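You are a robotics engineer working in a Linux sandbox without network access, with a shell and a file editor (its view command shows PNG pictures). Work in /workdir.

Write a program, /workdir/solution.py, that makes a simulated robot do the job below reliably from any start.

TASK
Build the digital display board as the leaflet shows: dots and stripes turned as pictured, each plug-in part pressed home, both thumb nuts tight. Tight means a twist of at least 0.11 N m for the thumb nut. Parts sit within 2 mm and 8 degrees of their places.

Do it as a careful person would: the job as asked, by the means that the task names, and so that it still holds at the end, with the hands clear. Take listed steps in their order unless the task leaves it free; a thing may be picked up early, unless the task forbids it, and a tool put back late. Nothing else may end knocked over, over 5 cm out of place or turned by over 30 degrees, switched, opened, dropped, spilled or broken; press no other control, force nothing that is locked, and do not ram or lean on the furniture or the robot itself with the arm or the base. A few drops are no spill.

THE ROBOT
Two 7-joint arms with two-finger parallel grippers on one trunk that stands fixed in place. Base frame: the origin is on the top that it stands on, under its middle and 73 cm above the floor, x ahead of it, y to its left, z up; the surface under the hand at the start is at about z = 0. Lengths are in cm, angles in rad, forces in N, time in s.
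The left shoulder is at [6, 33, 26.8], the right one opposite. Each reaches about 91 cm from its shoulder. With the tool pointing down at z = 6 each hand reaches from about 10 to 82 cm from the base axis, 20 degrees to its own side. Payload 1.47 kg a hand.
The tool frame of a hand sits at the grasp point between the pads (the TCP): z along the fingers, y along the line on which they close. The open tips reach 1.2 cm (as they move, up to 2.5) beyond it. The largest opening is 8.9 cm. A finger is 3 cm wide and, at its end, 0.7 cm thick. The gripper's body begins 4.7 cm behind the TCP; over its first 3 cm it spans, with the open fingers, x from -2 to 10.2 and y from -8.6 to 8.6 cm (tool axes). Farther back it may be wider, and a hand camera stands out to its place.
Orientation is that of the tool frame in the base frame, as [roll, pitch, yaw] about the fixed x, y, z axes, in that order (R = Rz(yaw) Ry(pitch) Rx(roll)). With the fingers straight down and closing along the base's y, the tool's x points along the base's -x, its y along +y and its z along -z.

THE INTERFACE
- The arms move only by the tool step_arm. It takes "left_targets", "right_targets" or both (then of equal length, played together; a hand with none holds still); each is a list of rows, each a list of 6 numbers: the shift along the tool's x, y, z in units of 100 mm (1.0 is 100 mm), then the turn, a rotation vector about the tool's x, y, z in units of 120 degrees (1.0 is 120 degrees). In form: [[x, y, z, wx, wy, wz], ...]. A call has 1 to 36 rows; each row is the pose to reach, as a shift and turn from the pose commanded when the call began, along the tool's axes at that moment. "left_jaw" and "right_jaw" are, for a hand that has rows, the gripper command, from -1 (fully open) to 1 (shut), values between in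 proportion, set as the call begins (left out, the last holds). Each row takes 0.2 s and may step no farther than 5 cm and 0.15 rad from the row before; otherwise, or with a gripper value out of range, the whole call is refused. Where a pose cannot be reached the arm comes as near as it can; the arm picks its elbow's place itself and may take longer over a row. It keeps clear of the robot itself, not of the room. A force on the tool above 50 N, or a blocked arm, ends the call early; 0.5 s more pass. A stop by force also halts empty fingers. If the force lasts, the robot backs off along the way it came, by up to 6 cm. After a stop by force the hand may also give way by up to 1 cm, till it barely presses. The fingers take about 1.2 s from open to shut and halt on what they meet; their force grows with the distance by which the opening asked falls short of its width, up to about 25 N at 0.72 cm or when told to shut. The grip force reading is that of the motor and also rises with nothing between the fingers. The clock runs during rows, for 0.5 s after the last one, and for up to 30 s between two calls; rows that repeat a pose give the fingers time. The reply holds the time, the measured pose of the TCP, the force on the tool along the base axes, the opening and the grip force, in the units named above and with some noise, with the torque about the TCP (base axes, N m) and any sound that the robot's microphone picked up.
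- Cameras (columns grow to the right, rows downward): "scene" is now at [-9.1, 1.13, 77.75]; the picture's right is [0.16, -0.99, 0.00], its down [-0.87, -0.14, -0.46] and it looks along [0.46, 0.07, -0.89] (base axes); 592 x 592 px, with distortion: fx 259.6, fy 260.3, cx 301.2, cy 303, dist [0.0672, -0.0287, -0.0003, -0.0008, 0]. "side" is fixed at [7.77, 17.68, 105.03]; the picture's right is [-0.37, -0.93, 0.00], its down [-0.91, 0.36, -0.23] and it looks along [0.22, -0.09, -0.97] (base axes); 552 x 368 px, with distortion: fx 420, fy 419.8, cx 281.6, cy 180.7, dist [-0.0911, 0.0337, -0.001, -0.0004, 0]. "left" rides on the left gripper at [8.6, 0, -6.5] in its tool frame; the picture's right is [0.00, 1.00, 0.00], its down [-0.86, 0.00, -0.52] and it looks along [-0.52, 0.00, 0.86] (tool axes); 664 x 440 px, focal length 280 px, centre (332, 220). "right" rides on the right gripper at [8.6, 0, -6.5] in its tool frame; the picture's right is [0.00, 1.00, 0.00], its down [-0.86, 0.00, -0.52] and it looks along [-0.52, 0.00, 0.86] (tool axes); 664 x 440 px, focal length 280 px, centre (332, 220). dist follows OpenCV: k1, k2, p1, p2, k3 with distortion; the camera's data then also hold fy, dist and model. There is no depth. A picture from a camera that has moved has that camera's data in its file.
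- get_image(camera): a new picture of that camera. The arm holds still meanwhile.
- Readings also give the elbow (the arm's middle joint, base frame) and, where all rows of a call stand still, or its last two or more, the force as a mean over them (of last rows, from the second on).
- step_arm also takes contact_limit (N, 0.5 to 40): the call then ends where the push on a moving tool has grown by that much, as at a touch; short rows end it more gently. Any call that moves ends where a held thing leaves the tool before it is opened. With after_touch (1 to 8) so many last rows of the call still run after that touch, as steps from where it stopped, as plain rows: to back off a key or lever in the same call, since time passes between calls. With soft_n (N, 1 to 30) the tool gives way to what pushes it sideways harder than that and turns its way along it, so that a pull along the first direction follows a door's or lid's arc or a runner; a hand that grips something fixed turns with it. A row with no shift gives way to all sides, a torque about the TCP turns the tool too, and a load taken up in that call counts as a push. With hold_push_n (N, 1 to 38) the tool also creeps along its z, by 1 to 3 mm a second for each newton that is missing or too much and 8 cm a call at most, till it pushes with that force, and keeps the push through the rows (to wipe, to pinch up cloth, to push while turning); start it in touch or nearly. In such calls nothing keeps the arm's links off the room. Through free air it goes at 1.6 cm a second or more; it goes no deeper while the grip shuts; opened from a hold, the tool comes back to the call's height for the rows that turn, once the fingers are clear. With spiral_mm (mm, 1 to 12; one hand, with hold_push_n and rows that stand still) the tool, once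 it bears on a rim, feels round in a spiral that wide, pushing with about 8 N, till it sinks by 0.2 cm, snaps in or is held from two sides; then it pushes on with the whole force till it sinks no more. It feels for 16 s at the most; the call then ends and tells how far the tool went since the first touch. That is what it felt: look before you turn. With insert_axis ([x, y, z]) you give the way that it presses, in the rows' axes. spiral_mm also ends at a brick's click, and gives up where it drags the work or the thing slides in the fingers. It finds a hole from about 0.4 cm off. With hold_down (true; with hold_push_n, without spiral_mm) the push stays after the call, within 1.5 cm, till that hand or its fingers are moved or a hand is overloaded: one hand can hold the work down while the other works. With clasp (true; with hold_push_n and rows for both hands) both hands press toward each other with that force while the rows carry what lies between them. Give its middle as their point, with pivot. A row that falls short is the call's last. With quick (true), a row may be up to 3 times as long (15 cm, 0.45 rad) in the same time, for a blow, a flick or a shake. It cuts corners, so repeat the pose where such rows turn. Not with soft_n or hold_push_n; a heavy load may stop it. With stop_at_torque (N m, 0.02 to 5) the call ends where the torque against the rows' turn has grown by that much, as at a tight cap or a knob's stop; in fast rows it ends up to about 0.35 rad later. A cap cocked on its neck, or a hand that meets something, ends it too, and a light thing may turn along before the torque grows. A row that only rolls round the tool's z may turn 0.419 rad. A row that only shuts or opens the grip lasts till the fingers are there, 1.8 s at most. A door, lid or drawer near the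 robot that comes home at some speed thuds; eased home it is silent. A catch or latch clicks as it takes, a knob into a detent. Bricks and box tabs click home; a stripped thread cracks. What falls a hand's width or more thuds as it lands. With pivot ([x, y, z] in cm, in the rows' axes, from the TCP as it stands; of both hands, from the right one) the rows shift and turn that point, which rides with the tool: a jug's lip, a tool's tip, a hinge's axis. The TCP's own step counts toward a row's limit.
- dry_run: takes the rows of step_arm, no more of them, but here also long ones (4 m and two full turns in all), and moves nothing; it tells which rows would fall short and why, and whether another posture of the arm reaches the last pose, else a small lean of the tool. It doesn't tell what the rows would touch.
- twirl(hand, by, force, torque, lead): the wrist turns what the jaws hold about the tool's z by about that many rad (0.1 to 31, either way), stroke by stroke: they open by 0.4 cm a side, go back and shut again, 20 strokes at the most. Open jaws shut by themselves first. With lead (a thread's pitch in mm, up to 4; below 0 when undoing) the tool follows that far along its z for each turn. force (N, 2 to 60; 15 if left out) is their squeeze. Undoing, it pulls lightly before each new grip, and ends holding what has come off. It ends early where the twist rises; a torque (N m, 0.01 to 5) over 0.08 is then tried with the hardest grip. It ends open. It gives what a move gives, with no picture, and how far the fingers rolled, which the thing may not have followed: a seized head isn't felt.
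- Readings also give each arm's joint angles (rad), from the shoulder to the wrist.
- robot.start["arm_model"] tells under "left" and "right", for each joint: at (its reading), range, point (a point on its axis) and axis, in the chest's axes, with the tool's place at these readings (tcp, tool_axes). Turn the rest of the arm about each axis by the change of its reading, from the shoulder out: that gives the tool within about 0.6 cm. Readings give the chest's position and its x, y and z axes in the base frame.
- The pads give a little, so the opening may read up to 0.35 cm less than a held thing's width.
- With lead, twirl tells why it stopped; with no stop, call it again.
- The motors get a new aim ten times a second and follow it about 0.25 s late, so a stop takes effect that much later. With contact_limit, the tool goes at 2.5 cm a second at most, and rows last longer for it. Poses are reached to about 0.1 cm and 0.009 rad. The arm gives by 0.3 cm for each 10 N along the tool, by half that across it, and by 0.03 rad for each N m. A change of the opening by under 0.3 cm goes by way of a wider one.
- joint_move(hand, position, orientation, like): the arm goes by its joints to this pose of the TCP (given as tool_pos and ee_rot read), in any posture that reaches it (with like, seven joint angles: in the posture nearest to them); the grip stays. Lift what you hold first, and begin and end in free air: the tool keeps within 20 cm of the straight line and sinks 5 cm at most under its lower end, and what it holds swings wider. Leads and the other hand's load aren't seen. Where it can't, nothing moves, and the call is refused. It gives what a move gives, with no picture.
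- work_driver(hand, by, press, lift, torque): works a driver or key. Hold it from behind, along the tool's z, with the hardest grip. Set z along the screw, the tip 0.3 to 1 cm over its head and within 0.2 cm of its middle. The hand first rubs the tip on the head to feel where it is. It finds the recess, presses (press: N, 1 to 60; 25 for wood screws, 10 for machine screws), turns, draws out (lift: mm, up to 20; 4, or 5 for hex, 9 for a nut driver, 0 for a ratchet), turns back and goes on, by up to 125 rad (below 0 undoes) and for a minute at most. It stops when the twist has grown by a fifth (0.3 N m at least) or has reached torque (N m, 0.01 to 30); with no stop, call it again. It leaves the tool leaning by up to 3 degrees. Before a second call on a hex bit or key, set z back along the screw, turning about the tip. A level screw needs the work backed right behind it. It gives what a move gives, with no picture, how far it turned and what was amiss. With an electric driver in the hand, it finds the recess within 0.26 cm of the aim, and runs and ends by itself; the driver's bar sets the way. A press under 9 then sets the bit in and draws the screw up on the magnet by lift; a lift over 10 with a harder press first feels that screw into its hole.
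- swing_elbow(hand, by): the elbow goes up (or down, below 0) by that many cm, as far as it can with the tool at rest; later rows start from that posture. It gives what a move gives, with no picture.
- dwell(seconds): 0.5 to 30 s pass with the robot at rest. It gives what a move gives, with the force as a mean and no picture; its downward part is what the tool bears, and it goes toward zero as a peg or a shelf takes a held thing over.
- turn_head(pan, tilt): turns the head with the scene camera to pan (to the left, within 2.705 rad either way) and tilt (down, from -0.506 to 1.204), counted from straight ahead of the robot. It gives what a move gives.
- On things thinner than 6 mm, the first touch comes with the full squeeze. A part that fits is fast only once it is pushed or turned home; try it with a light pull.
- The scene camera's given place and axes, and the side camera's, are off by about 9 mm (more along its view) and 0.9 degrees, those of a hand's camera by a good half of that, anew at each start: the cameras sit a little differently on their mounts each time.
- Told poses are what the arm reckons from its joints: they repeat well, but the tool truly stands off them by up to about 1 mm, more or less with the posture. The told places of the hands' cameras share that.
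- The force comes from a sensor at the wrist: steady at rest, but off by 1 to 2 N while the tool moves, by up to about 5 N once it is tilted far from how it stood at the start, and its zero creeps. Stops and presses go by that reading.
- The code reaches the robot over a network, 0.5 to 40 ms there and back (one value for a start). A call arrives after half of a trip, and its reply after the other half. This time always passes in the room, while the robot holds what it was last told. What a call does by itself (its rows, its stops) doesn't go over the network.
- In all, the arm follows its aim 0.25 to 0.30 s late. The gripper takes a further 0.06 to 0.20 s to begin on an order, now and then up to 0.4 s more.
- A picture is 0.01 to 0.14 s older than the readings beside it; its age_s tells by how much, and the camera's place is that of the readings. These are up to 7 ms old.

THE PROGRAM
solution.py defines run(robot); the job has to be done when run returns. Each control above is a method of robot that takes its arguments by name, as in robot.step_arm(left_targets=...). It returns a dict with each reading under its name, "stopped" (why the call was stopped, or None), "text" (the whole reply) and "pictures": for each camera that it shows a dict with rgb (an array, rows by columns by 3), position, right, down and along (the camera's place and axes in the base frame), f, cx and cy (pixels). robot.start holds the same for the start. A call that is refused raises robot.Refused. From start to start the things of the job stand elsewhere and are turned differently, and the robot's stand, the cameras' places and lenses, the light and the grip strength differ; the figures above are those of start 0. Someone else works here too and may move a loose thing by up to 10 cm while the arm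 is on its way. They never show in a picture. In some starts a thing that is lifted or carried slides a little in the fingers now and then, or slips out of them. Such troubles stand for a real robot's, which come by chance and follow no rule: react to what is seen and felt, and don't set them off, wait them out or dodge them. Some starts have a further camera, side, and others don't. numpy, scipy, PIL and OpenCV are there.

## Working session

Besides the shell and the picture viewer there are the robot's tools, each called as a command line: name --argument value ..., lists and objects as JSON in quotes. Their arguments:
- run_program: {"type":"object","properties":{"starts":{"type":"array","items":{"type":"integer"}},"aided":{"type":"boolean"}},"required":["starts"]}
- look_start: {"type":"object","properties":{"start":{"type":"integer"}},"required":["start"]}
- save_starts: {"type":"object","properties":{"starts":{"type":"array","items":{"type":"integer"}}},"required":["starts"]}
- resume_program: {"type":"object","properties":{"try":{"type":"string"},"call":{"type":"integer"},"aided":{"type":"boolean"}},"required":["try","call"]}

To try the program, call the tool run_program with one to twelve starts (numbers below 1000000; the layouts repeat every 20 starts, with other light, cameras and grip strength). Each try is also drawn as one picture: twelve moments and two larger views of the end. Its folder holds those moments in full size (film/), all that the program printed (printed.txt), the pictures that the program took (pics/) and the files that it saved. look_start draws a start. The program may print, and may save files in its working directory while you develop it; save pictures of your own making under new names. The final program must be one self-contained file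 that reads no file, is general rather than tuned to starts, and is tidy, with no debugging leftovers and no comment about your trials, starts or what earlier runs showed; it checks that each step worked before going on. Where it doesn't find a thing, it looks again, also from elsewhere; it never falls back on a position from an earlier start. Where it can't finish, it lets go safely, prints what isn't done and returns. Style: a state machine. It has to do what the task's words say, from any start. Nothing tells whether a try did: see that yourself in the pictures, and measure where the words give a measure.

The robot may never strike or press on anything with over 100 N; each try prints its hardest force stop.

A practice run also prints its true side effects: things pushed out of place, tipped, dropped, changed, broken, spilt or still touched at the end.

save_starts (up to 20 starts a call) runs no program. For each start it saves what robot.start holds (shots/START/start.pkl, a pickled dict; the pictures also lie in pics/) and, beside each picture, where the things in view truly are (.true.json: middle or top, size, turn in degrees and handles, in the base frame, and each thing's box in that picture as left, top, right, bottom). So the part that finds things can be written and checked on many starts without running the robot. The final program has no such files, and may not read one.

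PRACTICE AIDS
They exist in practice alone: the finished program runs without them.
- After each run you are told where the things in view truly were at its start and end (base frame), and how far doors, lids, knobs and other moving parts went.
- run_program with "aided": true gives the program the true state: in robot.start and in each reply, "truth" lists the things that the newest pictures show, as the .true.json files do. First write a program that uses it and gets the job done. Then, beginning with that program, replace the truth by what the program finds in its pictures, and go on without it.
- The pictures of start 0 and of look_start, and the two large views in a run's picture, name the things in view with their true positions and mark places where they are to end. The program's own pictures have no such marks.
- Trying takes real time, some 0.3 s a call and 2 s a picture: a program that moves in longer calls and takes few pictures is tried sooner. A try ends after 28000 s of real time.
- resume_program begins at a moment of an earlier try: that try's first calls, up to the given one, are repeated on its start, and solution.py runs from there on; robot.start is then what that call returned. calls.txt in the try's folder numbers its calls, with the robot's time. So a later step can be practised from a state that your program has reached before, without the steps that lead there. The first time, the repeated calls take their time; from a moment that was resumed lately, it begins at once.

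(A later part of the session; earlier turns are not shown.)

View /workdir/v/all_scene.png

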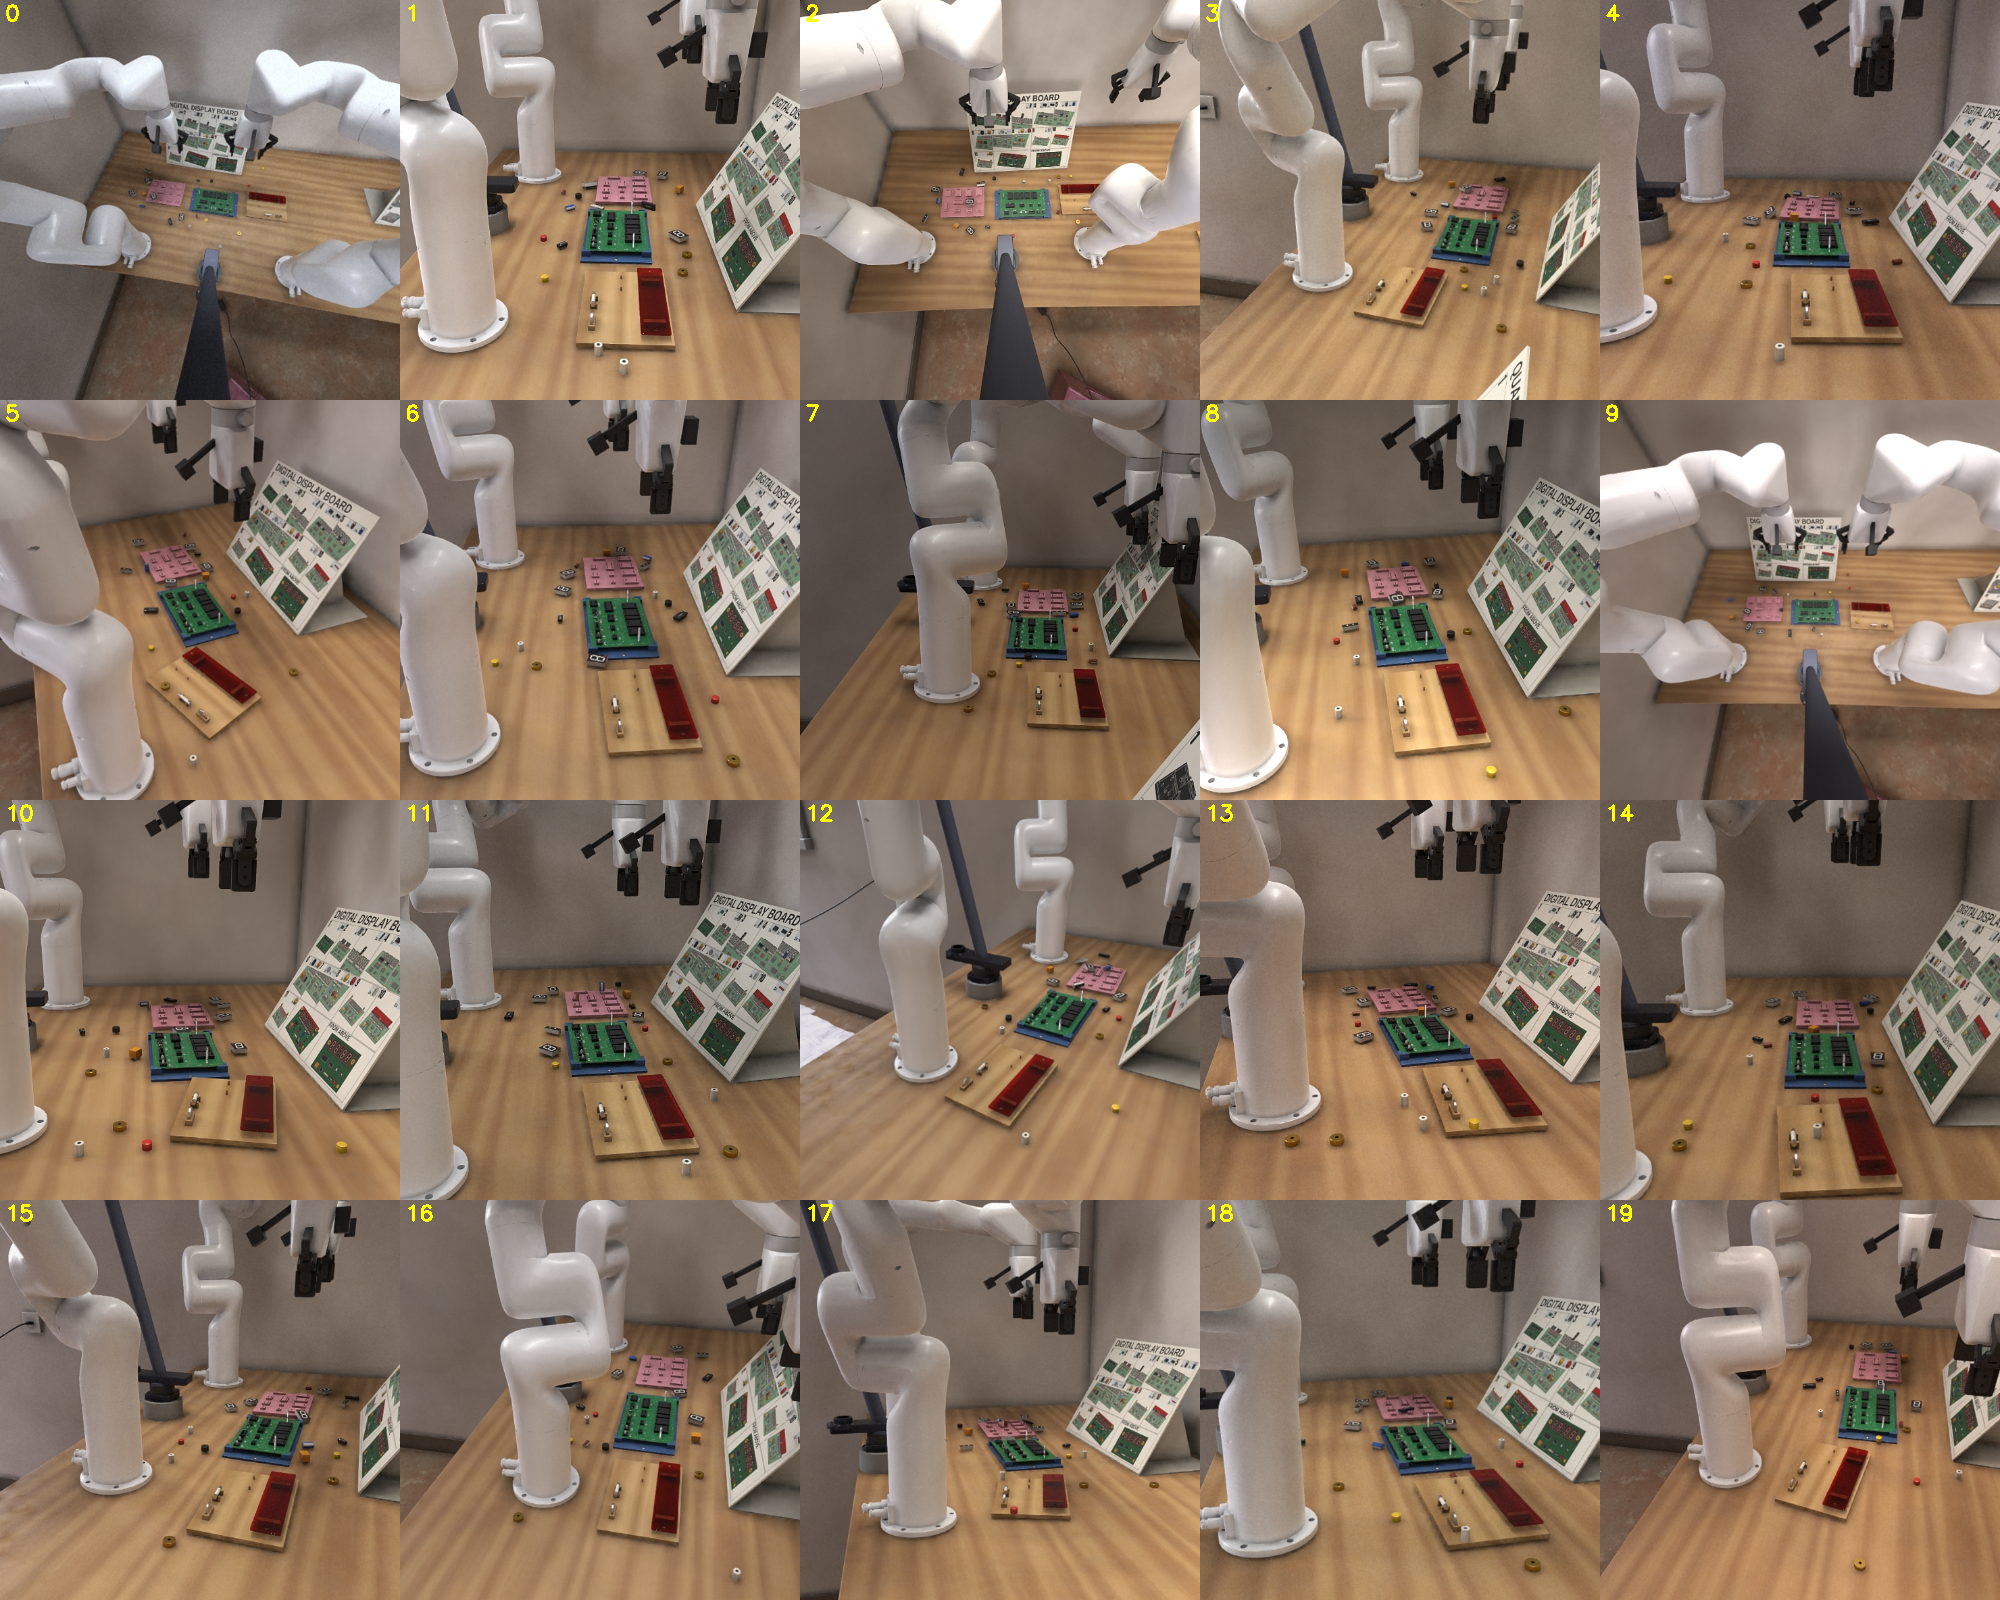

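View /workdir/v/r0.png

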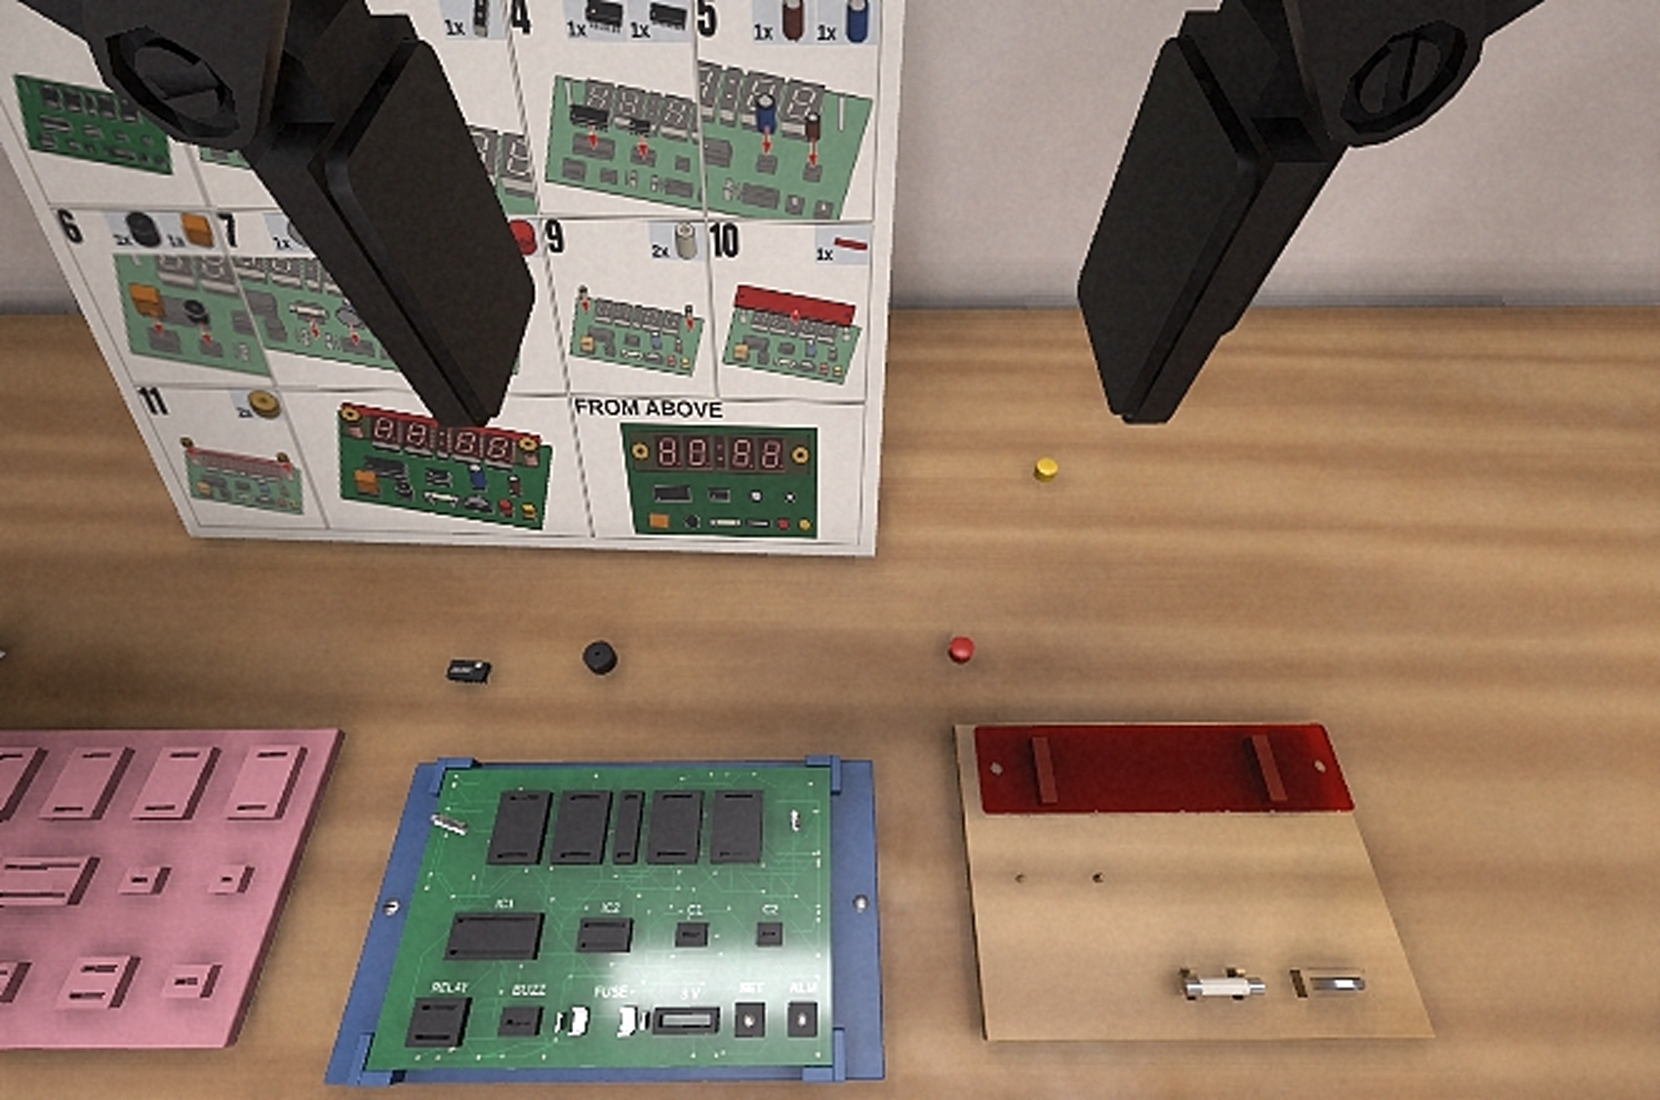

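```bash
cd /workdir; cat > truth.py <<'E'
import json,glob
def things(s):
    out={}
    for f in sorted(glob.glob(f'shots/{s}/pics/000_*.true.json')):
        for t in json.load(open(f))['things']:
            out[(t['name'],tuple(t['centre']))]=t
    return list(out.values())
if __name__=='__main__':
    import collections
    by=collections.defaultdict(list)
    for s in range(20):
        for t in things(s): by[t['name']].append((s,t))
    for n,l in by.items():
        print(n,l[0][1]['size'],len(l), {k for _,t in l for k in t})
        print('  '+' | '.join(f"{s}:{t['centre'][0]:.0f},{t['centre'][1]:.0f},{t['centre'][2]} y{t['yaw']:.0f} t{t.get('tilt')}" for s,t in l))
E
python3 truth.py
```

```text
coin cell [2.0, 0.3, 2.0] 20 {'centre', 'name', 'yaw', 'tilt', 'foot_top_z', 'size', 'box'}
  0:30,-29,2.0 y-90 t6 | 1:25,-34,2.0 y-90 t6 | 2:20,-39,2.0 y-90 t6 | 3:20,-41,2.0 y-93 t6 | 4:32,-34,2.0 y-89 t6 | 5:23,-29,2.0 y-69 t6 | 6:30,-34,2.0 y-90 t6 | 7:24,-42,2.0 y-89 t6 | 8:29,-33,2.0 y-91 t6 | 9:21,-34,2.0 y-93 t6 | 10:31,-35,2.0 y-105 t6 | 11:30,-29,2.0 y-90 t6 | 12:18,-36,2.0 y-94 t6 | 13:30,-42,2.0 y-96 t6 | 14:29,-31,2.0 y-86 t6 | 15:26,-40,2.0 y-89 t6 | 16:20,-39,2.0 y-90 t6 | 17:21,-31,2.0 y-106 t6 | 18:30,-39,2.0 y-90 t6 | 19:20,-37,2.0 y-101 t6
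red window pane [17.6, 4.2, 0.2] 20 {'centre', 'name', 'yaw', 'tilt', 'foot_top_z', 'size', 'box'}
  0:39,-23,2.1 y-90 t0 | 1:34,-28,2.1 y-90 t0 | 2:29,-33,2.1 y-90 t0 | 3:29,-36,2.1 y-93 t0 | 4:41,-29,2.1 y-89 t0 | 5:29,-21,2.1 y-69 t0 | 6:39,-28,2.1 y-90 t0 | 7:33,-36,2.1 y-89 t0 | 8:38,-28,2.1 y-91 t0 | 9:30,-29,2.1 y-93 t0 | 10:41,-32,2.1 y-105 t0 | 11:39,-23,2.1 y-90 t0 | 12:27,-31,2.1 y-94 t0 | 13:39,-38,2.1 y-96 t0 | 14:38,-25,2.1 y-86 t0 | 15:35,-35,2.1 y-89 t0 | 16:29,-33,2.1 y-90 t0 | 17:31,-28,2.1 y-106 t0 | 18:39,-33,2.1 y-90 t0 | 19:30,-34,2.1 y-101 t0
digit module [2.5, 3.4, 1.4] 80 {'centre', 'name', 'yaw', 'tilt', 'foot_top_z', 'size', 'box'}
  0:40,39,0.7 y132 t0 | 0:31,32,1.8 y131 t0 | 0:31,44,0.7 y129 t0 | 0:22,16,0.7 y103 t0 | 1:34,34,0.7 y66 t0 | 1:40,33,0.7 y-16 t0 | 1:40,-4,0.7 y-143 t0 | 1:21,25,0.8 y116 t17 | 2:12,14,0.7 y-40 t0 | 2:33,10,0.9 y-173 t37 | 2:24,14,1.8 y-176 t0 | 2:30,29,0.7 y174 t0 | 3:28,22,1.8 y-40 t0 | 3:43,-0,0.7 y-9 t0 | 3:21,4,0.7 y91 t0 | 3:22,-4,0.7 y-155 t0 | 4:24,16,0.9 y-163 t37 | 4:44,19,0.7 y-71 t0 | 4:40,34,0.7 y-86 t0 | 4:20,10,0.7 y-114 t0 | 5:44,20,0.7 y5 t0 | 5:29,43,0.7 y87 t0 | 5:43,34,0.7 y-101 t0 | 5:31,16,0.7 y-107 t0 | 6:22,12,0.7 y-121 t0 | 6:24,21,0.7 y125 t0 | 6:38,35,0.7 y-8 t0 | 6:28,-16,0.7 y74 t0 | 7:34,14,0.7 y98 t0 | 7:17,6,0.7 y-70 t0 | 7:34,22,0.7 y-37 t0 | 7:16,11,0.7 y-173 t0 | 8:30,36,0.7 y21 t0 | 8:46,34,0.7 y-178 t0 | 8:34,12,0.9 y112 t37 | 8:43,13,0.7 y-16 t0 | 9:18,22,0.7 y6 t0 | 9:20,28,0.7 y-102 t0 | 9:41,24,0.7 y13 t0 | 9:27,29,1.8 y-24 t0 | 10:44,-7,0.7 y-176 t0 | 10:34,5,0.7 y106 t0 | 10:44,15,0.7 y-56 t0 | 10:45,30,0.7 y-165 t0 | 11:22,32,0.7 y-99 t0 | 11:25,38,0.7 y6 t0 | 11:23,0,0.7 y47 t0 | 11:43,16,0.7 y-13 t0 | 12:15,14,0.7 y79 t0 | 12:34,13,0.7 y-18 t0 | 12:22,26,1.8 y-148 t7 |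 12:18,32,1.2 y-118 t23 | 13:43,-0,0.7 y116 t0 | 13:22,-11,0.7 y119 t0 | 13:24,23,0.7 y108 t0 | 13:25,11,0.7 y12 t0 | 14:28,43,0.7 y103 t0 | 14:46,38,0.7 y42 t0 | 14:43,1,0.7 y174 t0 | 14:22,35,0.7 y-31 t0 | 15:34,6,1.2 y-141 t24 | 15:16,8,0.7 y35 t0 | 15:37,30,0.7 y-47 t0 | 15:19,14,0.7 y-23 t0 | 16:30,6,0.7 y-66 t0 | 16:34,-6,0.7 y-107 t0 | 16:28,33,0.7 y-55 t0 | 16:12,13,0.7 y160 t0 | 17:44,40,0.7 y-13 t0 | 17:30,39,0.7 y23 t0 | 17:32,15,0.9 y-174 t11 | 17:44,25,0.7 y-91 t0 | 18:31,32,0.7 y124 t0 | 18:21,6,0.7 y-114 t0 | 18:42,3,0.7 y-12 t0 | 18:26,24,0.7 y81 t0 | 19:31,32,0.7 y-40 t0 | 19:44,-4,0.7 y175 t0 | 19:37,32,0.7 y-71 t0 | 19:36,6,0.7 y6 t0
colon module [1.0, 3.4, 1.4] 20 {'centre', 'name', 'yaw', 'tilt', 'foot_top_z', 'size', 'box'}
  0:46,40,0.7 y153 t0 | 1:23,10,0.7 y-121 t180 | 2:18,32,0.7 y-112 t0 | 3:43,6,0.7 y-29 t0 | 4:34,32,0.5 y73 t90 | 5:22,28,0.7 y-127 t0 | 6:44,25,0.7 y-50 t0 | 7:29,7,0.7 y94 t0 | 8:22,0,0.7 y-79 t0 | 9:39,18,0.7 y-52 t0 | 10:46,25,0.7 y109 t0 | 11:24,10,0.7 y-125 t0 | 12:22,14,1.5 y-178 t90 | 13:43,10,0.7 y-8 t0 | 14:29,38,0.9 y16 t11 | 15:43,20,0.7 y163 t0 | 16:36,30,0.7 y-80 t0 | 17:20,9,0.7 y97 t0 | 18:24,19,0.7 y-26 t0 | 19:25,-2,0.7 y-173 t0
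long chip [3.6, 1.5, 1.0] 20 {'centre', 'name', 'yaw', 'tilt', 'foot_top_z', 'size', 'box'}
  0:19,21,0.5 y-153 t0 | 1:36,12,0.8 y-37 t90 | 2:39,19,0.5 y-15 t0 | 3:36,36,0.5 y41 t0 | 4:47,11,0.5 y-157 t0 | 5:23,6,0.5 y-21 t0 | 6:47,-0,0.5 y-134 t0 | 7:8,15,0.5 y107 t0 | 8:25,14,0.5 y-87 t0 | 9:17,9,0.5 y5 t0 | 10:33,32,0.5 y-46 t0 | 11:15,21,0.5 y81 t0 | 12:22,41,0.5 y177 t0 | 13:41,24,0.5 y-175 t0 | 14:25,23,0.5 y59 t0 | 15:45,27,0.5 y6 t0 | 16:37,16,0.5 y64 t0 | 17:42,32,1.1 y32 t22 | 18:34,13,1.5 y24 t4 | 19:16,2,0.5 y14 t0
short chip [2.0, 1.0, 1.0] 20 {'centre', 'name', 'yaw', 'tilt', 'foot_top_z', 'size', 'box'}
  0:45,12,0.5 y86 t0 | 1:18,-9,0.5 y46 t0 | 2:13,7,0.5 y-94 t0 | 3:13,17,0.5 y-46 t0 | 4:44,27,0.5 y-108 t0 | 5:44,29,0.5 y158 t0 | 6:21,0,0.5 y-93 t0 | 7:14,26,0.5 y-12 t0 | 8:44,19,0.5 y90 t180 | 9:19,-2,0.5 y-22 t0 | 10:13,7,0.5 y103 t0 | 11:43,25,0.5 y99 t180 | 12:33,5,0.5 y67 t0 | 13:29,21,1.5 y159 t0 | 14:20,11,0.5 y148 t0 | 15:44,-6,0.5 y-55 t0 | 16:6,-6,0.5 y-21 t0 | 17:46,6,0.5 y27 t0 | 18:10,-1,0.5 y-177 t0 | 19:19,6,0.5 y34 t0
blue capacitor [1.3, 1.3, 2.7] 20 {'centre', 'name', 'yaw', 'tilt', 'foot_top_z', 'size', 'box'}
  0:25,37,0.7 y-178 t90 | 1:17,10,0.6 y128 t90 | 2:25,28,0.7 y84 t90 | 3:24,11,0.6 y75 t90 | 4:30,37,0.6 y62 t90 | 5:27,26,1.4 y-101 t4 | 6:45,30,0.6 y48 t90 | 7:33,7,0.7 y-76 t90 | 8:39,34,0.7 y-121 t90 | 9:35,40,0.7 y-151 t90 | 10:26,29,0.6 y108 t90 | 11:37,34,2.5 y83 t0 | 12:27,29,1.6 y-26 t90 | 13:45,21,0.7 y-162 t90 | 14:44,35,0.7 y-59 t90 | 15:37,-9,0.7 y115 t90 | 16:15,24,0.7 y-98 t90 | 17:35,39,0.7 y-9 t90 | 18:25,-6,0.6 y44 t90 | 19:39,28,0.6 y-98 t90
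brown capacitor [1.0, 1.0, 2.1] 20 {'centre', 'name', 'yaw', 'tilt', 'foot_top_z', 'size', 'box'}
  0:24,9,0.5 y118 t90 | 1:14,20,0.5 y-10 t90 | 2:19,-22,0.5 y62 t90 | 3:43,12,0.5 y97 t90 | 4:48,-12,0.5 y-67 t90 | 5:45,43,0.5 y-25 t90 | 6:26,27,0.5 y158 t90 | 7:35,-20,0.5 y106 t90 | 8:24,10,0.5 y10 t90 | 9:38,-3,0.5 y-90 t90 | 10:27,25,1.0 y119 t7 | 11:30,28,1.9 y165 t32 | 12:26,34,0.5 y70 t90 | 13:22,4,0.5 y-87 t90 | 14:22,8,0.5 y-73 t90 | 15:32,33,0.5 y-59 t90 | 16:11,-19,0.5 y164 t90 | 17:35,28,2.2 y-177 t5 | 18:35,-22,0.5 y179 t90 | 19:41,-12,0.5 y-1 t90
orange relay [1.9, 1.5, 2.0] 20 {'centre', 'name', 'yaw', 'tilt', 'foot_top_z', 'size', 'box'}
  0:32,38,1.0 y57 t0 | 1:44,22,1.0 y55 t0 | 2:14,19,0.8 y59 t90 | 3:23,26,1.0 y29 t0 | 4:30,12,1.0 y179 t0 | 5:41,15,1.0 y-16 t0 | 6:34,34,1.0 y-178 t0 | 7:20,25,2.0 y-158 t0 | 8:22,30,1.0 y-9 t0 | 9:25,36,1.0 y-69 t0 | 10:24,-9,1.0 y54 t0 | 11:43,32,1.0 y110 t0 | 12:11,21,1.0 y69 t0 | 13:37,0,1.0 y79 t0 | 14:32,16,0.8 y46 t90 | 15:37,-16,1.0 y-63 t0 | 16:34,-13,1.0 y176 t0 | 17:23,25,1.0 y-55 t0 | 18:46,17,1.0 y114 t0 | 19:42,23,1.0 y-167 t0
buzzer module [1.6, 1.6, 1.5] 20 {'centre', 'name', 'yaw', 'tilt', 'foot_top_z', 'size', 'box'}
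  0:45,5,0.8 y-37 t0 | 1:18,17,0.8 y12 t0 | 2:36,4,0.8 y94 t0 | 3:46,-18,0.8 y142 t0 | 4:28,32,0.6 y-120 t33 | 5:43,-2,0.8 y-96 t0 | 6:45,5,0.8 y-146 t0 | 7:21,-20,0.8 y22 t2 | 8:42,-7,0.8 y110 t0 | 9:28,14,1.8 y-70 t0 | 10:20,7,0.8 y101 t0 | 11:43,41,0.8 y109 t0 | 12:13,-11,0.8 y-51 t0 | 13:46,-5,0.8 y-11 t0 | 14:45,28,0.8 y167 t0 | 15:18,-18,0.8 y158 t0 | 16:15,-20,0.8 y-54 t0 | 17:22,33,0.8 y58 t0 | 18:48,22,0.8 y-162 t0 | 19:26,30,0.8 y40 t0
white fuse [3.2, 0.6, 0.6] 20 {'centre', 'name', 'yaw', 'tilt', 'foot_top_z', 'size', 'box'}
  0:30,-24,2.0 y-90 t14 | 1:25,-29,2.0 y-90 t14 | 2:20,-34,2.0 y-90 t14 | 3:20,-36,2.0 y-93 t14 | 4:32,-30,2.0 y-89 t14 | 5:21,-25,2.0 y-69 t14 | 6:30,-29,2.0 y-90 t14 | 7:24,-37,2.0 y-89 t14 | 8:29,-28,2.0 y-91 t14 | 9:21,-29,2.0 y-93 t14 | 10:32,-30,2.0 y-105 t14 | 11:30,-24,2.0 y-90 t14 | 12:18,-31,2.0 y-94 t14 | 13:30,-38,2.0 y-96 t14 | 14:28,-26,2.0 y-86 t14 | 15:26,-36,2.0 y-89 t14 | 16:20,-34,2.0 y-90 t14 | 17:23,-26,2.0 y-106 t14 | 18:30,-34,2.0 y-90 t14 | 19:21,-33,2.0 y-101 t14
red button cap [1.3, 1.3, 1.0] 2 {'centre', 'name', 'yaw', 'tilt', 'foot_top_z', 'size', 'box'}
  0:46,-15,0.5 y132 t0 | 7:32,-3,0.5 y14 t0
yellow button cap [1.3, 1.3, 1.0] 1 {'centre', 'name', 'yaw', 'tilt', 'foot_top_z', 'size'}
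  0:58,-21,0.5 y74 t0
white spacer [1.1, 1.1, 1.7] 37 {'centre', 'name', 'yaw', 'tilt', 'foot_top_z', 'size', 'box'}
  1:26,-39,0.9 y-79 t0 | 1:29,-42,0.9 y77 t0 | 2:34,-9,0.9 y-105 t0 | 2:34,-20,0.9 y-118 t0 | 3:42,-26,0.9 y58 t0 | 3:40,-31,0.9 y-131 t0 | 4:29,-42,0.9 y47 t0 | 4:17,-2,0.9 y-39 t0 | 5:18,-37,0.9 y-73 t0 | 5:48,3,0.9 y129 t0 | 6:43,9,0.9 y133 t0 | 6:14,-10,0.9 y32 t0 | 7:35,-14,0.9 y10 t0 | 8:23,-13,0.9 y95 t0 | 8:20,-27,0.9 y170 t0 | 9:37,11,0.9 y-37 t0 | 9:16,-5,0.9 y61 t0 | 10:17,-40,0.9 y75 t0 | 10:19,-7,0.9 y10 t0 | 11:39,-36,0.9 y-125 t0 | 11:48,-19,0.9 y-173 t0 | 12:32,-42,0.9 y9 t0 | 12:14,-16,0.9 y-32 t0 | 13:25,-44,0.9 y173 t0 | 13:24,-37,0.9 y86 t0 | 14:32,-25,1.9 y108 t0 | 14:20,0,0.9 y47 t0 | 15:11,-10,0.9 y-176 t0 | 15:13,-25,0.9 y-138 t0 | 16:9,-11,0.9 y-59 t0 | 16:40,-47,0.9 y89 t0 | 17:47,-3,0.9 y-91 t0 | 17:24,-17,1.9 y96 t0 | 18:30,-42,1.9 y-138 t0 | 18:48,-11,0.9 y-59 t0 | 19:51,-28,0.9 y-64 t0 | 19:22,-11,0.9 y-156 t0
```

```bash
cd /workdir; cat > solution.py <<'E'
import numpy as np, pickle, os, json
from scipy.spatial.transform import Rotation as Rot
def pose(r,h): return np.array(r[h+'_tool_pos']), Rot.from_euler('xyz',r[h+'_ee_rot']).as_matrix()
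def down(yaw,tilt=0):
    return Rot.from_euler('z',yaw,degrees=True).as_matrix()@Rot.from_euler('y',-tilt,degrees=True).as_matrix()@np.diag([-1.,1,-1])
def run(robot):
    st={'r':robot.start}
    print(os.getcwd(), os.listdir('.'))
    print(json.dumps(robot.start.get('truth')))
    def go(h,p,R,**kw):
        p0,R0=pose(st['r'],h)
        d=R0.T@(np.array(p)-p0); w=Rot.from_matrix(R0.T@R).as_rotvec()
        n=int(max(np.linalg.norm(d)/3,np.linalg.norm(w)/0.12))+1
        rows=[list(d*k/n/10)+list(w*k/n/np.radians(120)) for k in range(1,n+1)]
        st['r']=robot.step_arm(**{h+'_targets':rows},**kw)
        print(st['r']['text'], list(st['r']['pictures']))
    def pic(c):
        r=robot.get_image(camera=c); print(r.keys()); return r
    go('left',[30,35,28],down(0))
    go('right',[45,3,22],down(0,25)); pic('right')
    go('right',[52,3,22],down(0,35)); pic('right')
    go('right',[52,10,14],down(0,25)); pic('right')
    go('right',[52,-2,14],down(0,25)); pic('right')
    go('right',[54,2,9],down(0,25)); pic('right')
    go('right',[36,0,14],down(0,0)); pic('right')
    go('right',[30,0,9],down(0,0)); pic('right')
    go('right',[42,0,10],down(0,-30)); r=pic('right')
    print(json.dumps(r.get('truth')))
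    go('right',[30,0,9],down(0,0),right_jaw=1); pic('right')
    go('right',[30,-25,9],down(0,0),right_jaw=0); pic('right')
    go('right',[30,-25,25],down(0,0),right_jaw=-1); pic('right')
E
```

```text
(no output)
```

run_program --starts '[0]' --aided true

```text
start 0: the program ran to its end; ended at 21 s after 23 calls; force stops 0; side effects: none; picture: runs/002_start0/film.png
truly, at the start (base frame, cm): coin cell middle [29.8, -28.6, 2.0], turned -90.0 degrees; red window pane middle [38.8, -23.3, 2.1], turned -90.0 degrees; digit module middle [40.1, 38.7, 0.7], turned 132.0 degrees; digit module middle [30.6, 32.3, 1.8], turned 131.0 degrees; digit module middle [31.3, 44.1, 0.7], turned 129.0 degrees; digit module middle [22.3, 16.5, 0.7], turned 103.0 degrees; colon module middle [46.2, 40.4, 0.7], turned 153.0 degrees; long chip middle [19.3, 21.4, 0.5], turned -153.0 degrees; short chip middle [44.6, 12.4, 0.5], turned 86.0 degrees; blue capacitor middle [25.1, 36.6, 0.7], turned -178.0 degrees; brown capacitor middle [23.9, 9.3, 0.5], turned 118.0 degrees; orange relay middle [31.7, 37.8, 1.0], turned 57.0 degrees; buzzer module middle [45.2, 5.3, 0.8], turned -37.0 degrees; white fuse middle [29.7, -23.7, 2.0], turned -90.0 degrees; red button cap middle [45.7, -14.6, 0.5], turned 132.0 degrees; yellow button cap middle [58.3, -21.4, 0.5], turned 74.0 degrees
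truly, at the end (base frame, cm): coin cell middle [29.8, -28.6, 2.0], turned -90.0 degrees; red window pane middle [38.8, -23.3, 2.1], turned -90.0 degrees; digit module middle [40.1, 38.7, 0.7], turned 132.0 degrees; digit module middle [30.6, 32.3, 1.8], turned 131.0 degrees; digit module middle [31.3, 44.1, 0.7], turned 129.0 degrees; digit module middle [22.3, 16.5, 0.7], turned 103.0 degrees; colon module middle [46.2, 40.4, 0.7], turned 153.0 degrees; long chip middle [19.3, 21.4, 0.5], turned -153.0 degrees; short chip middle [44.6, 12.4, 0.5], turned 86.0 degrees; blue capacitor middle [25.1, 36.6, 0.7], turned -178.0 degrees; brown capacitor middle [23.9, 9.3, 0.5], turned 118.0 degrees; orange relay middle [31.7, 37.8, 1.0], turned 57.0 degrees; buzzer module middle [45.2, 5.3, 0.8], turned -37.0 degrees; white fuse middle [29.7, -23.7, 2.0], turned -90.0 degrees; red button cap middle [45.7, -14.6, 0.5], turned 132.0 degrees; yellow button cap middle [58.3, -21.4, 0.5], turned 74.0 degrees
per_force: 0.1
left_joint angles: [0.953, -1.143, -0.614, 2.52, -0.557, 1.669, -2.534]
left_elbow: [-6.01, 55.01, 42.82]
right_tool_pos: [29.95, -0.04, 8.96]
right_ee_rot: [-3.14, 0.0, 3.138]
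right_ft_force: [0.1, 0.3, 0.1]
right_ft_torque: [-0.04, 0.01, 0.0]
right_opening: 0.0
right_gripper_force: 15.1
right_joint angles: [0.543, 0.028, 0.4, 2.454, -0.019, 0.661, -2.182]
right_elbow: [9.79, -28.31, 56.0]
right joints allow a turn about the tool's z of: [5.236, -0.873]
chest position: [0.0, 0.01, 26.78]
chest axes: [[1.0, -0.0001, 0.0], [0.0001, 1.0, 0.0], [0.0, 0.0, 1.0]]
head pan, tilt: [0.161, 1.087] []
dict_keys(['stopped', 'text', 'taken', 'truth', 'pictures'])
t: 18.0
left_tool_pos: [30.05, 34.99, 27.98]
left_ee_rot: [3.138, 0.0, 3.14]
left_ft_force: [-0.1, -0.1, -0.2]
left_ft_torque: [0.02, -0.02, 0.0]
left_opening: 8.88
left_gripper_force: 0.0
left_joint angles: [0.953, -1.145, -0.614, 2.522, -0.557, 1.669, -2.534]
left_elbow: [-6.01, 55.01, 42.82]
right_tool_pos: [30.03, -24.97, 8.98]
right_ee_rot: [3.14, 0.0, 3.138]
right_ft_force: [-0.2, 0.3, -0.3]
right_ft_torque: [-0.03, -0.05, 0.01]
right_opening: 4.39
right_gripper_force: 0.1
right_joint angles: [0.319, -0.534, 0.002, 2.969, 0.003, 0.707, -2.819]
right_elbow: [-3.89, -36.31, 54.7]
right joints allow a turn about the tool's z of: [6.283, -1.047]
chest position: [0.0, 0.01, 26.78]
chest axes: [[1.0, -0.0001, 0.0], [0.0001, 1.0, 0.0], [0.0, 0.0, 1.0]]
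head pan, tilt: [0.161, 1.087] []
dict_keys(['stopped', 'text', 'taken', 'truth', 'pictures'])
t: 19.8
left_tool_pos: [30.04, 35.17, 27.99]
left_ee_rot: [3.131, -0.002, -3.137]
left_ft_force: [-0.3, -0.1, -0.1]
left_ft_torque: [0.03, -0.05, 0.0]
left_opening: 8.88
left_gripper_force: 0.0
left_joint angles: [0.958, -1.147, -0.618, 2.519, -0.565, 1.677, -2.525]
left_elbow: [-5.91, 55.19, 42.78]
right_tool_pos: [29.93, -25.0, 25.02]
right_ee_rot: [3.141, 0.0, -3.136]
right_ft_force: [0.1, 0.4, -0.2]
right_ft_torque: [-0.06, 0.0, 0.0]
right_opening: 8.88
right_gripper_force: 0.1
right_joint angles: [0.344, -0.803, -0.017, 2.63, -0.012, 1.314, -2.81]
right_elbow: [-10.42, -39.0, 50.92]
right joints allow a turn about the tool's z of: [4.712, -1.745]
the left forearm leant on something, up to 49 N
chest position: [-0.01, -0.01, 26.78]
chest axes: [[1.0, 0.0, 0.0002], [0.0, 1.0, 0.0008], [-0.0002, -0.0008, 1.0]]
head pan, tilt: [0.161, 1.087]
hardest press of base, trunk or arm so far: 49 N []
dict_keys(['stopped', 'text', 'taken', 'truth', 'pictures'])
```

```bash
cd /workdir; ls runs/002_start0 runs/002_start0/*; cat runs/002_start0/calls.txt; head -c 1500 runs/002_start0/printed.txt; grep -n -i "leant\|hardest\|left_elbow" runs/002_start0/printed.txt
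```

```text
runs/002_start0/calls.txt
runs/002_start0/film.png
runs/002_start0/printed.txt
runs/002_start0/solution.py

runs/002_start0:
calls.txt
film
film.png
pics
printed.txt
solution.py

runs/002_start0/film:
00_0s.png
01_0s.png
02_6s.png
03_6s.png
04_6s.png
05_12s.png
06_12s.png
07_18s.png
08_18s.png
09_18s.png
10_21s.png
11_21s.png

runs/002_start0/pics:
000_left.json
000_left.png
000_right.json
000_right.png
000_scene.json
000_scene.png
000_side.json
000_side.png
003_right.json
003_right.png
005_right.json
005_right.png
008_right.json
008_right.png
010_right.json
010_right.png
012_right.json
012_right.png
014_right.json
014_right.png
017_right.json
017_right.png
019_right.json
019_right.png
021_right.json
021_right.png
024_right.json
024_right.png
026_right.json
026_right.png
1 1.8 s step_arm
2 3.4 s step_arm
3 3.4 s get_image
4 4.6 s step_arm
5 4.7 s get_image
6 6.1 s step_arm
7 6.1 s get_image
8 7.7 s step_arm
9 7.8 s get_image
10 9.0 s step_arm
11 9.0 s get_image
12 11.0 s step_arm
13 11.0 s get_image
14 12.2 s step_arm
15 12.3 s get_image
16 13.9 s step_arm
17 13.9 s get_image
18 15.5 s step_arm
19 15.6 s get_image
20 18.0 s step_arm
21 18.0 s get_image
22 19.8 s step_arm
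23 21.4 s get_image
/workdir/runs/002_start0 ['.link', 'solution.py', 'printed.txt', 'pics']
[{"name": "coin cell", "centre": [29.8, -28.6, 2.0], "size": [2.0, 0.3, 2.0], "yaw": -90.0, "tilt": 6, "foot_top_z": [0.9, 3.1]}, {"name": "red window pane", "centre": [38.8, -23.3, 2.1], "size": [17.6, 4.2, 0.2], "yaw": -90.0, "tilt": 0, "foot_top_z": [2.0, 2.3]}, {"name": "digit module", "centre": [40.1, 38.7, 0.7], "size": [2.5, 3.4, 1.4], "yaw": 132.0, "tilt": 0, "foot_top_z": [0.0, 1.4]}, {"name": "digit module", "centre": [30.6, 32.3, 1.8], "size": [2.5, 3.4, 1.4], "yaw": 131.0, "tilt": 0, "foot_top_z": [1.1, 2.5]}, {"name": "digit module", "centre": [31.3, 44.1, 0.7], "size": [2.5, 3.4, 1.4], "yaw": 129.0, "tilt": 0, "foot_top_z": [0.0, 1.4]}, {"name": "digit module", "centre": [22.3, 16.5, 0.7], "size": [2.5, 3.4, 1.4], "yaw": 103.0, "tilt": 0, "foot_top_z": [0.0, 1.4]}, {"name": "colon module", "centre": [46.2, 40.4, 0.7], "size": [1.0, 3.4, 1.4], "yaw": 153.0, "tilt": 0, "foot_top_z": [0.0, 1.4]}, {"name": "long chip", "centre": [19.3, 21.4, 0.5], "size": [3.6, 1.5, 1.0], "yaw": -153.0, "tilt": 0, "foot_top_z": [0.0, 1.0]}, {"name": "short chip", "centre": [44.6, 12.4, 0.5], "size": [2.0, 1.0, 1.0], "yaw": 86.0, "tilt": 0, "foot_top_z": [0.0, 1.0]}, {"name": "blue capacitor", "centre": [25.1, 36.6, 0.7], "size": [1.3, 1.3, 2.7], "yaw": -178.0, "tilt": 90, "foot_top_z": [-0.1, 1.4]}, {"name": "brown capacitor", "centre": [23.9, 9.3, 0.5], "size": [1.0, 1.0, 2.1], "yaw": 118.0, "tilt": 90, "foot_11:left_elbow: [-6.1, 55.09, 42.7]
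32:left_elbow: [-6.01, 55.0, 42.78]
54:left_elbow: [-6.01, 55.0, 42.78]
76:left_elbow: [-6.01, 55.0, 42.78]
98:left_elbow: [-6.01, 55.0, 42.78]
120:left_elbow: [-6.01, 54.99, 42.9]
142:left_elbow: [-6.01, 55.01, 42.82]
164:left_elbow: [-6.01, 55.01, 42.82]
186:left_elbow: [-6.01, 55.01, 42.82]
209:left_elbow: [-6.01, 55.01, 42.82]
231:left_elbow: [-6.01, 55.01, 42.82]
253:left_elbow: [-5.91, 55.19, 42.78]
263:the left forearm leant on something, up to 49 N
267:hardest press of base, trunk or arm so far: 49 N []
```

View /workdir/runs/002_start0/film.png

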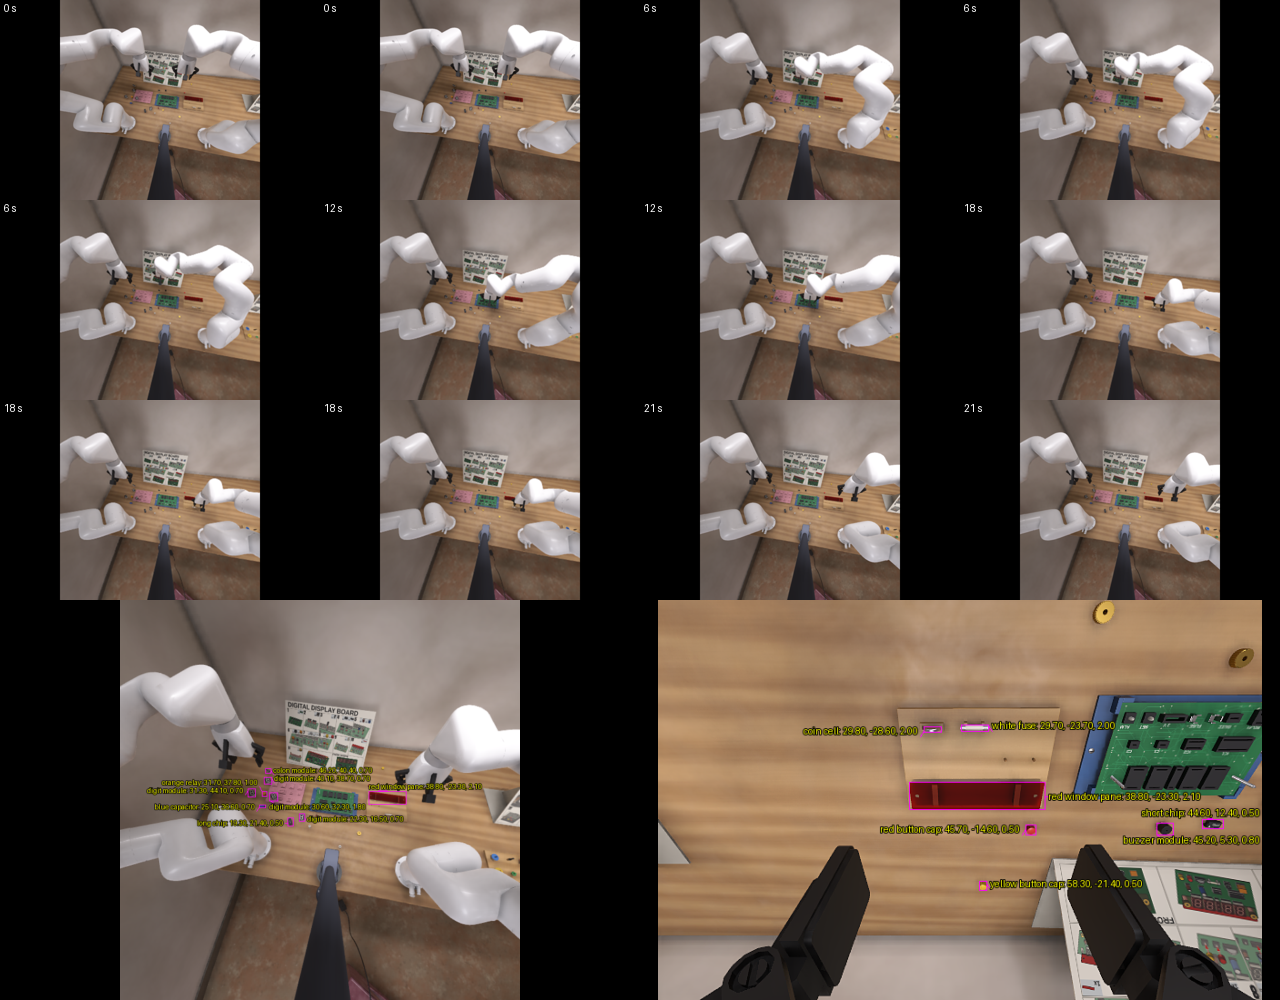

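```bash
cd /workdir; cat > show.py <<'E'
import sys,cv2,numpy as np
def montage(files,out,cols=2,scale=1.0,flip=True,crop=None):
    ims=[]
    for f in files:
        im=cv2.imread(f) if isinstance(f,str) else f
        if flip: im=im[::-1,::-1].copy()
        if crop: im=im[crop[1]:crop[3],crop[0]:crop[2]]
        im=cv2.resize(im,None,fx=scale,fy=scale,interpolation=cv2.INTER_CUBIC)
        if isinstance(f,str): cv2.putText(im,f.split('/')[-1][:-4],(4,16),0,0.5,(0,255,255),1)
        ims.append(im)
    h=max(i.shape[0] for i in ims); w=max(i.shape[1] for i in ims)
    ims=[cv2.copyMakeBorder(i,0,h-i.shape[0],0,w-i.shape[1],0) for i in ims]
    while len(ims)%cols: ims.append(np.zeros_like(ims[0]))
    cv2.imwrite(out,np.vstack([np.hstack(ims[i:i+cols]) for i in range(0,len(ims),cols)]))
if __name__=='__main__':
    import argparse
    a=argparse.ArgumentParser(); a.add_argument('f',nargs='+'); a.add_argument('-o',default='v/m.png'); a.add_argument('-c',type=int,default=2); a.add_argument('-s',type=float,default=1); a.add_argument('-n',action='store_true'); a.add_argument('-r')
    a=a.parse_args(); montage(a.f,a.o,a.c,a.s,not a.n,[int(x) for x in a.r.split(',')] if a.r else None)
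E
P=runs/002_start0/pics; python3 show.py $P/005_right.png $P/008_right.png $P/010_right.png $P/012_right.png -s 1.5 -o v/m.png;  python3 show.py $P/014_right.png $P/017_right.png $P/019_right.png $P/021_right.png $P/024_right.png $P/003_right.png -s 1.3 -o v/m2.png
```

```text
(no output)
```

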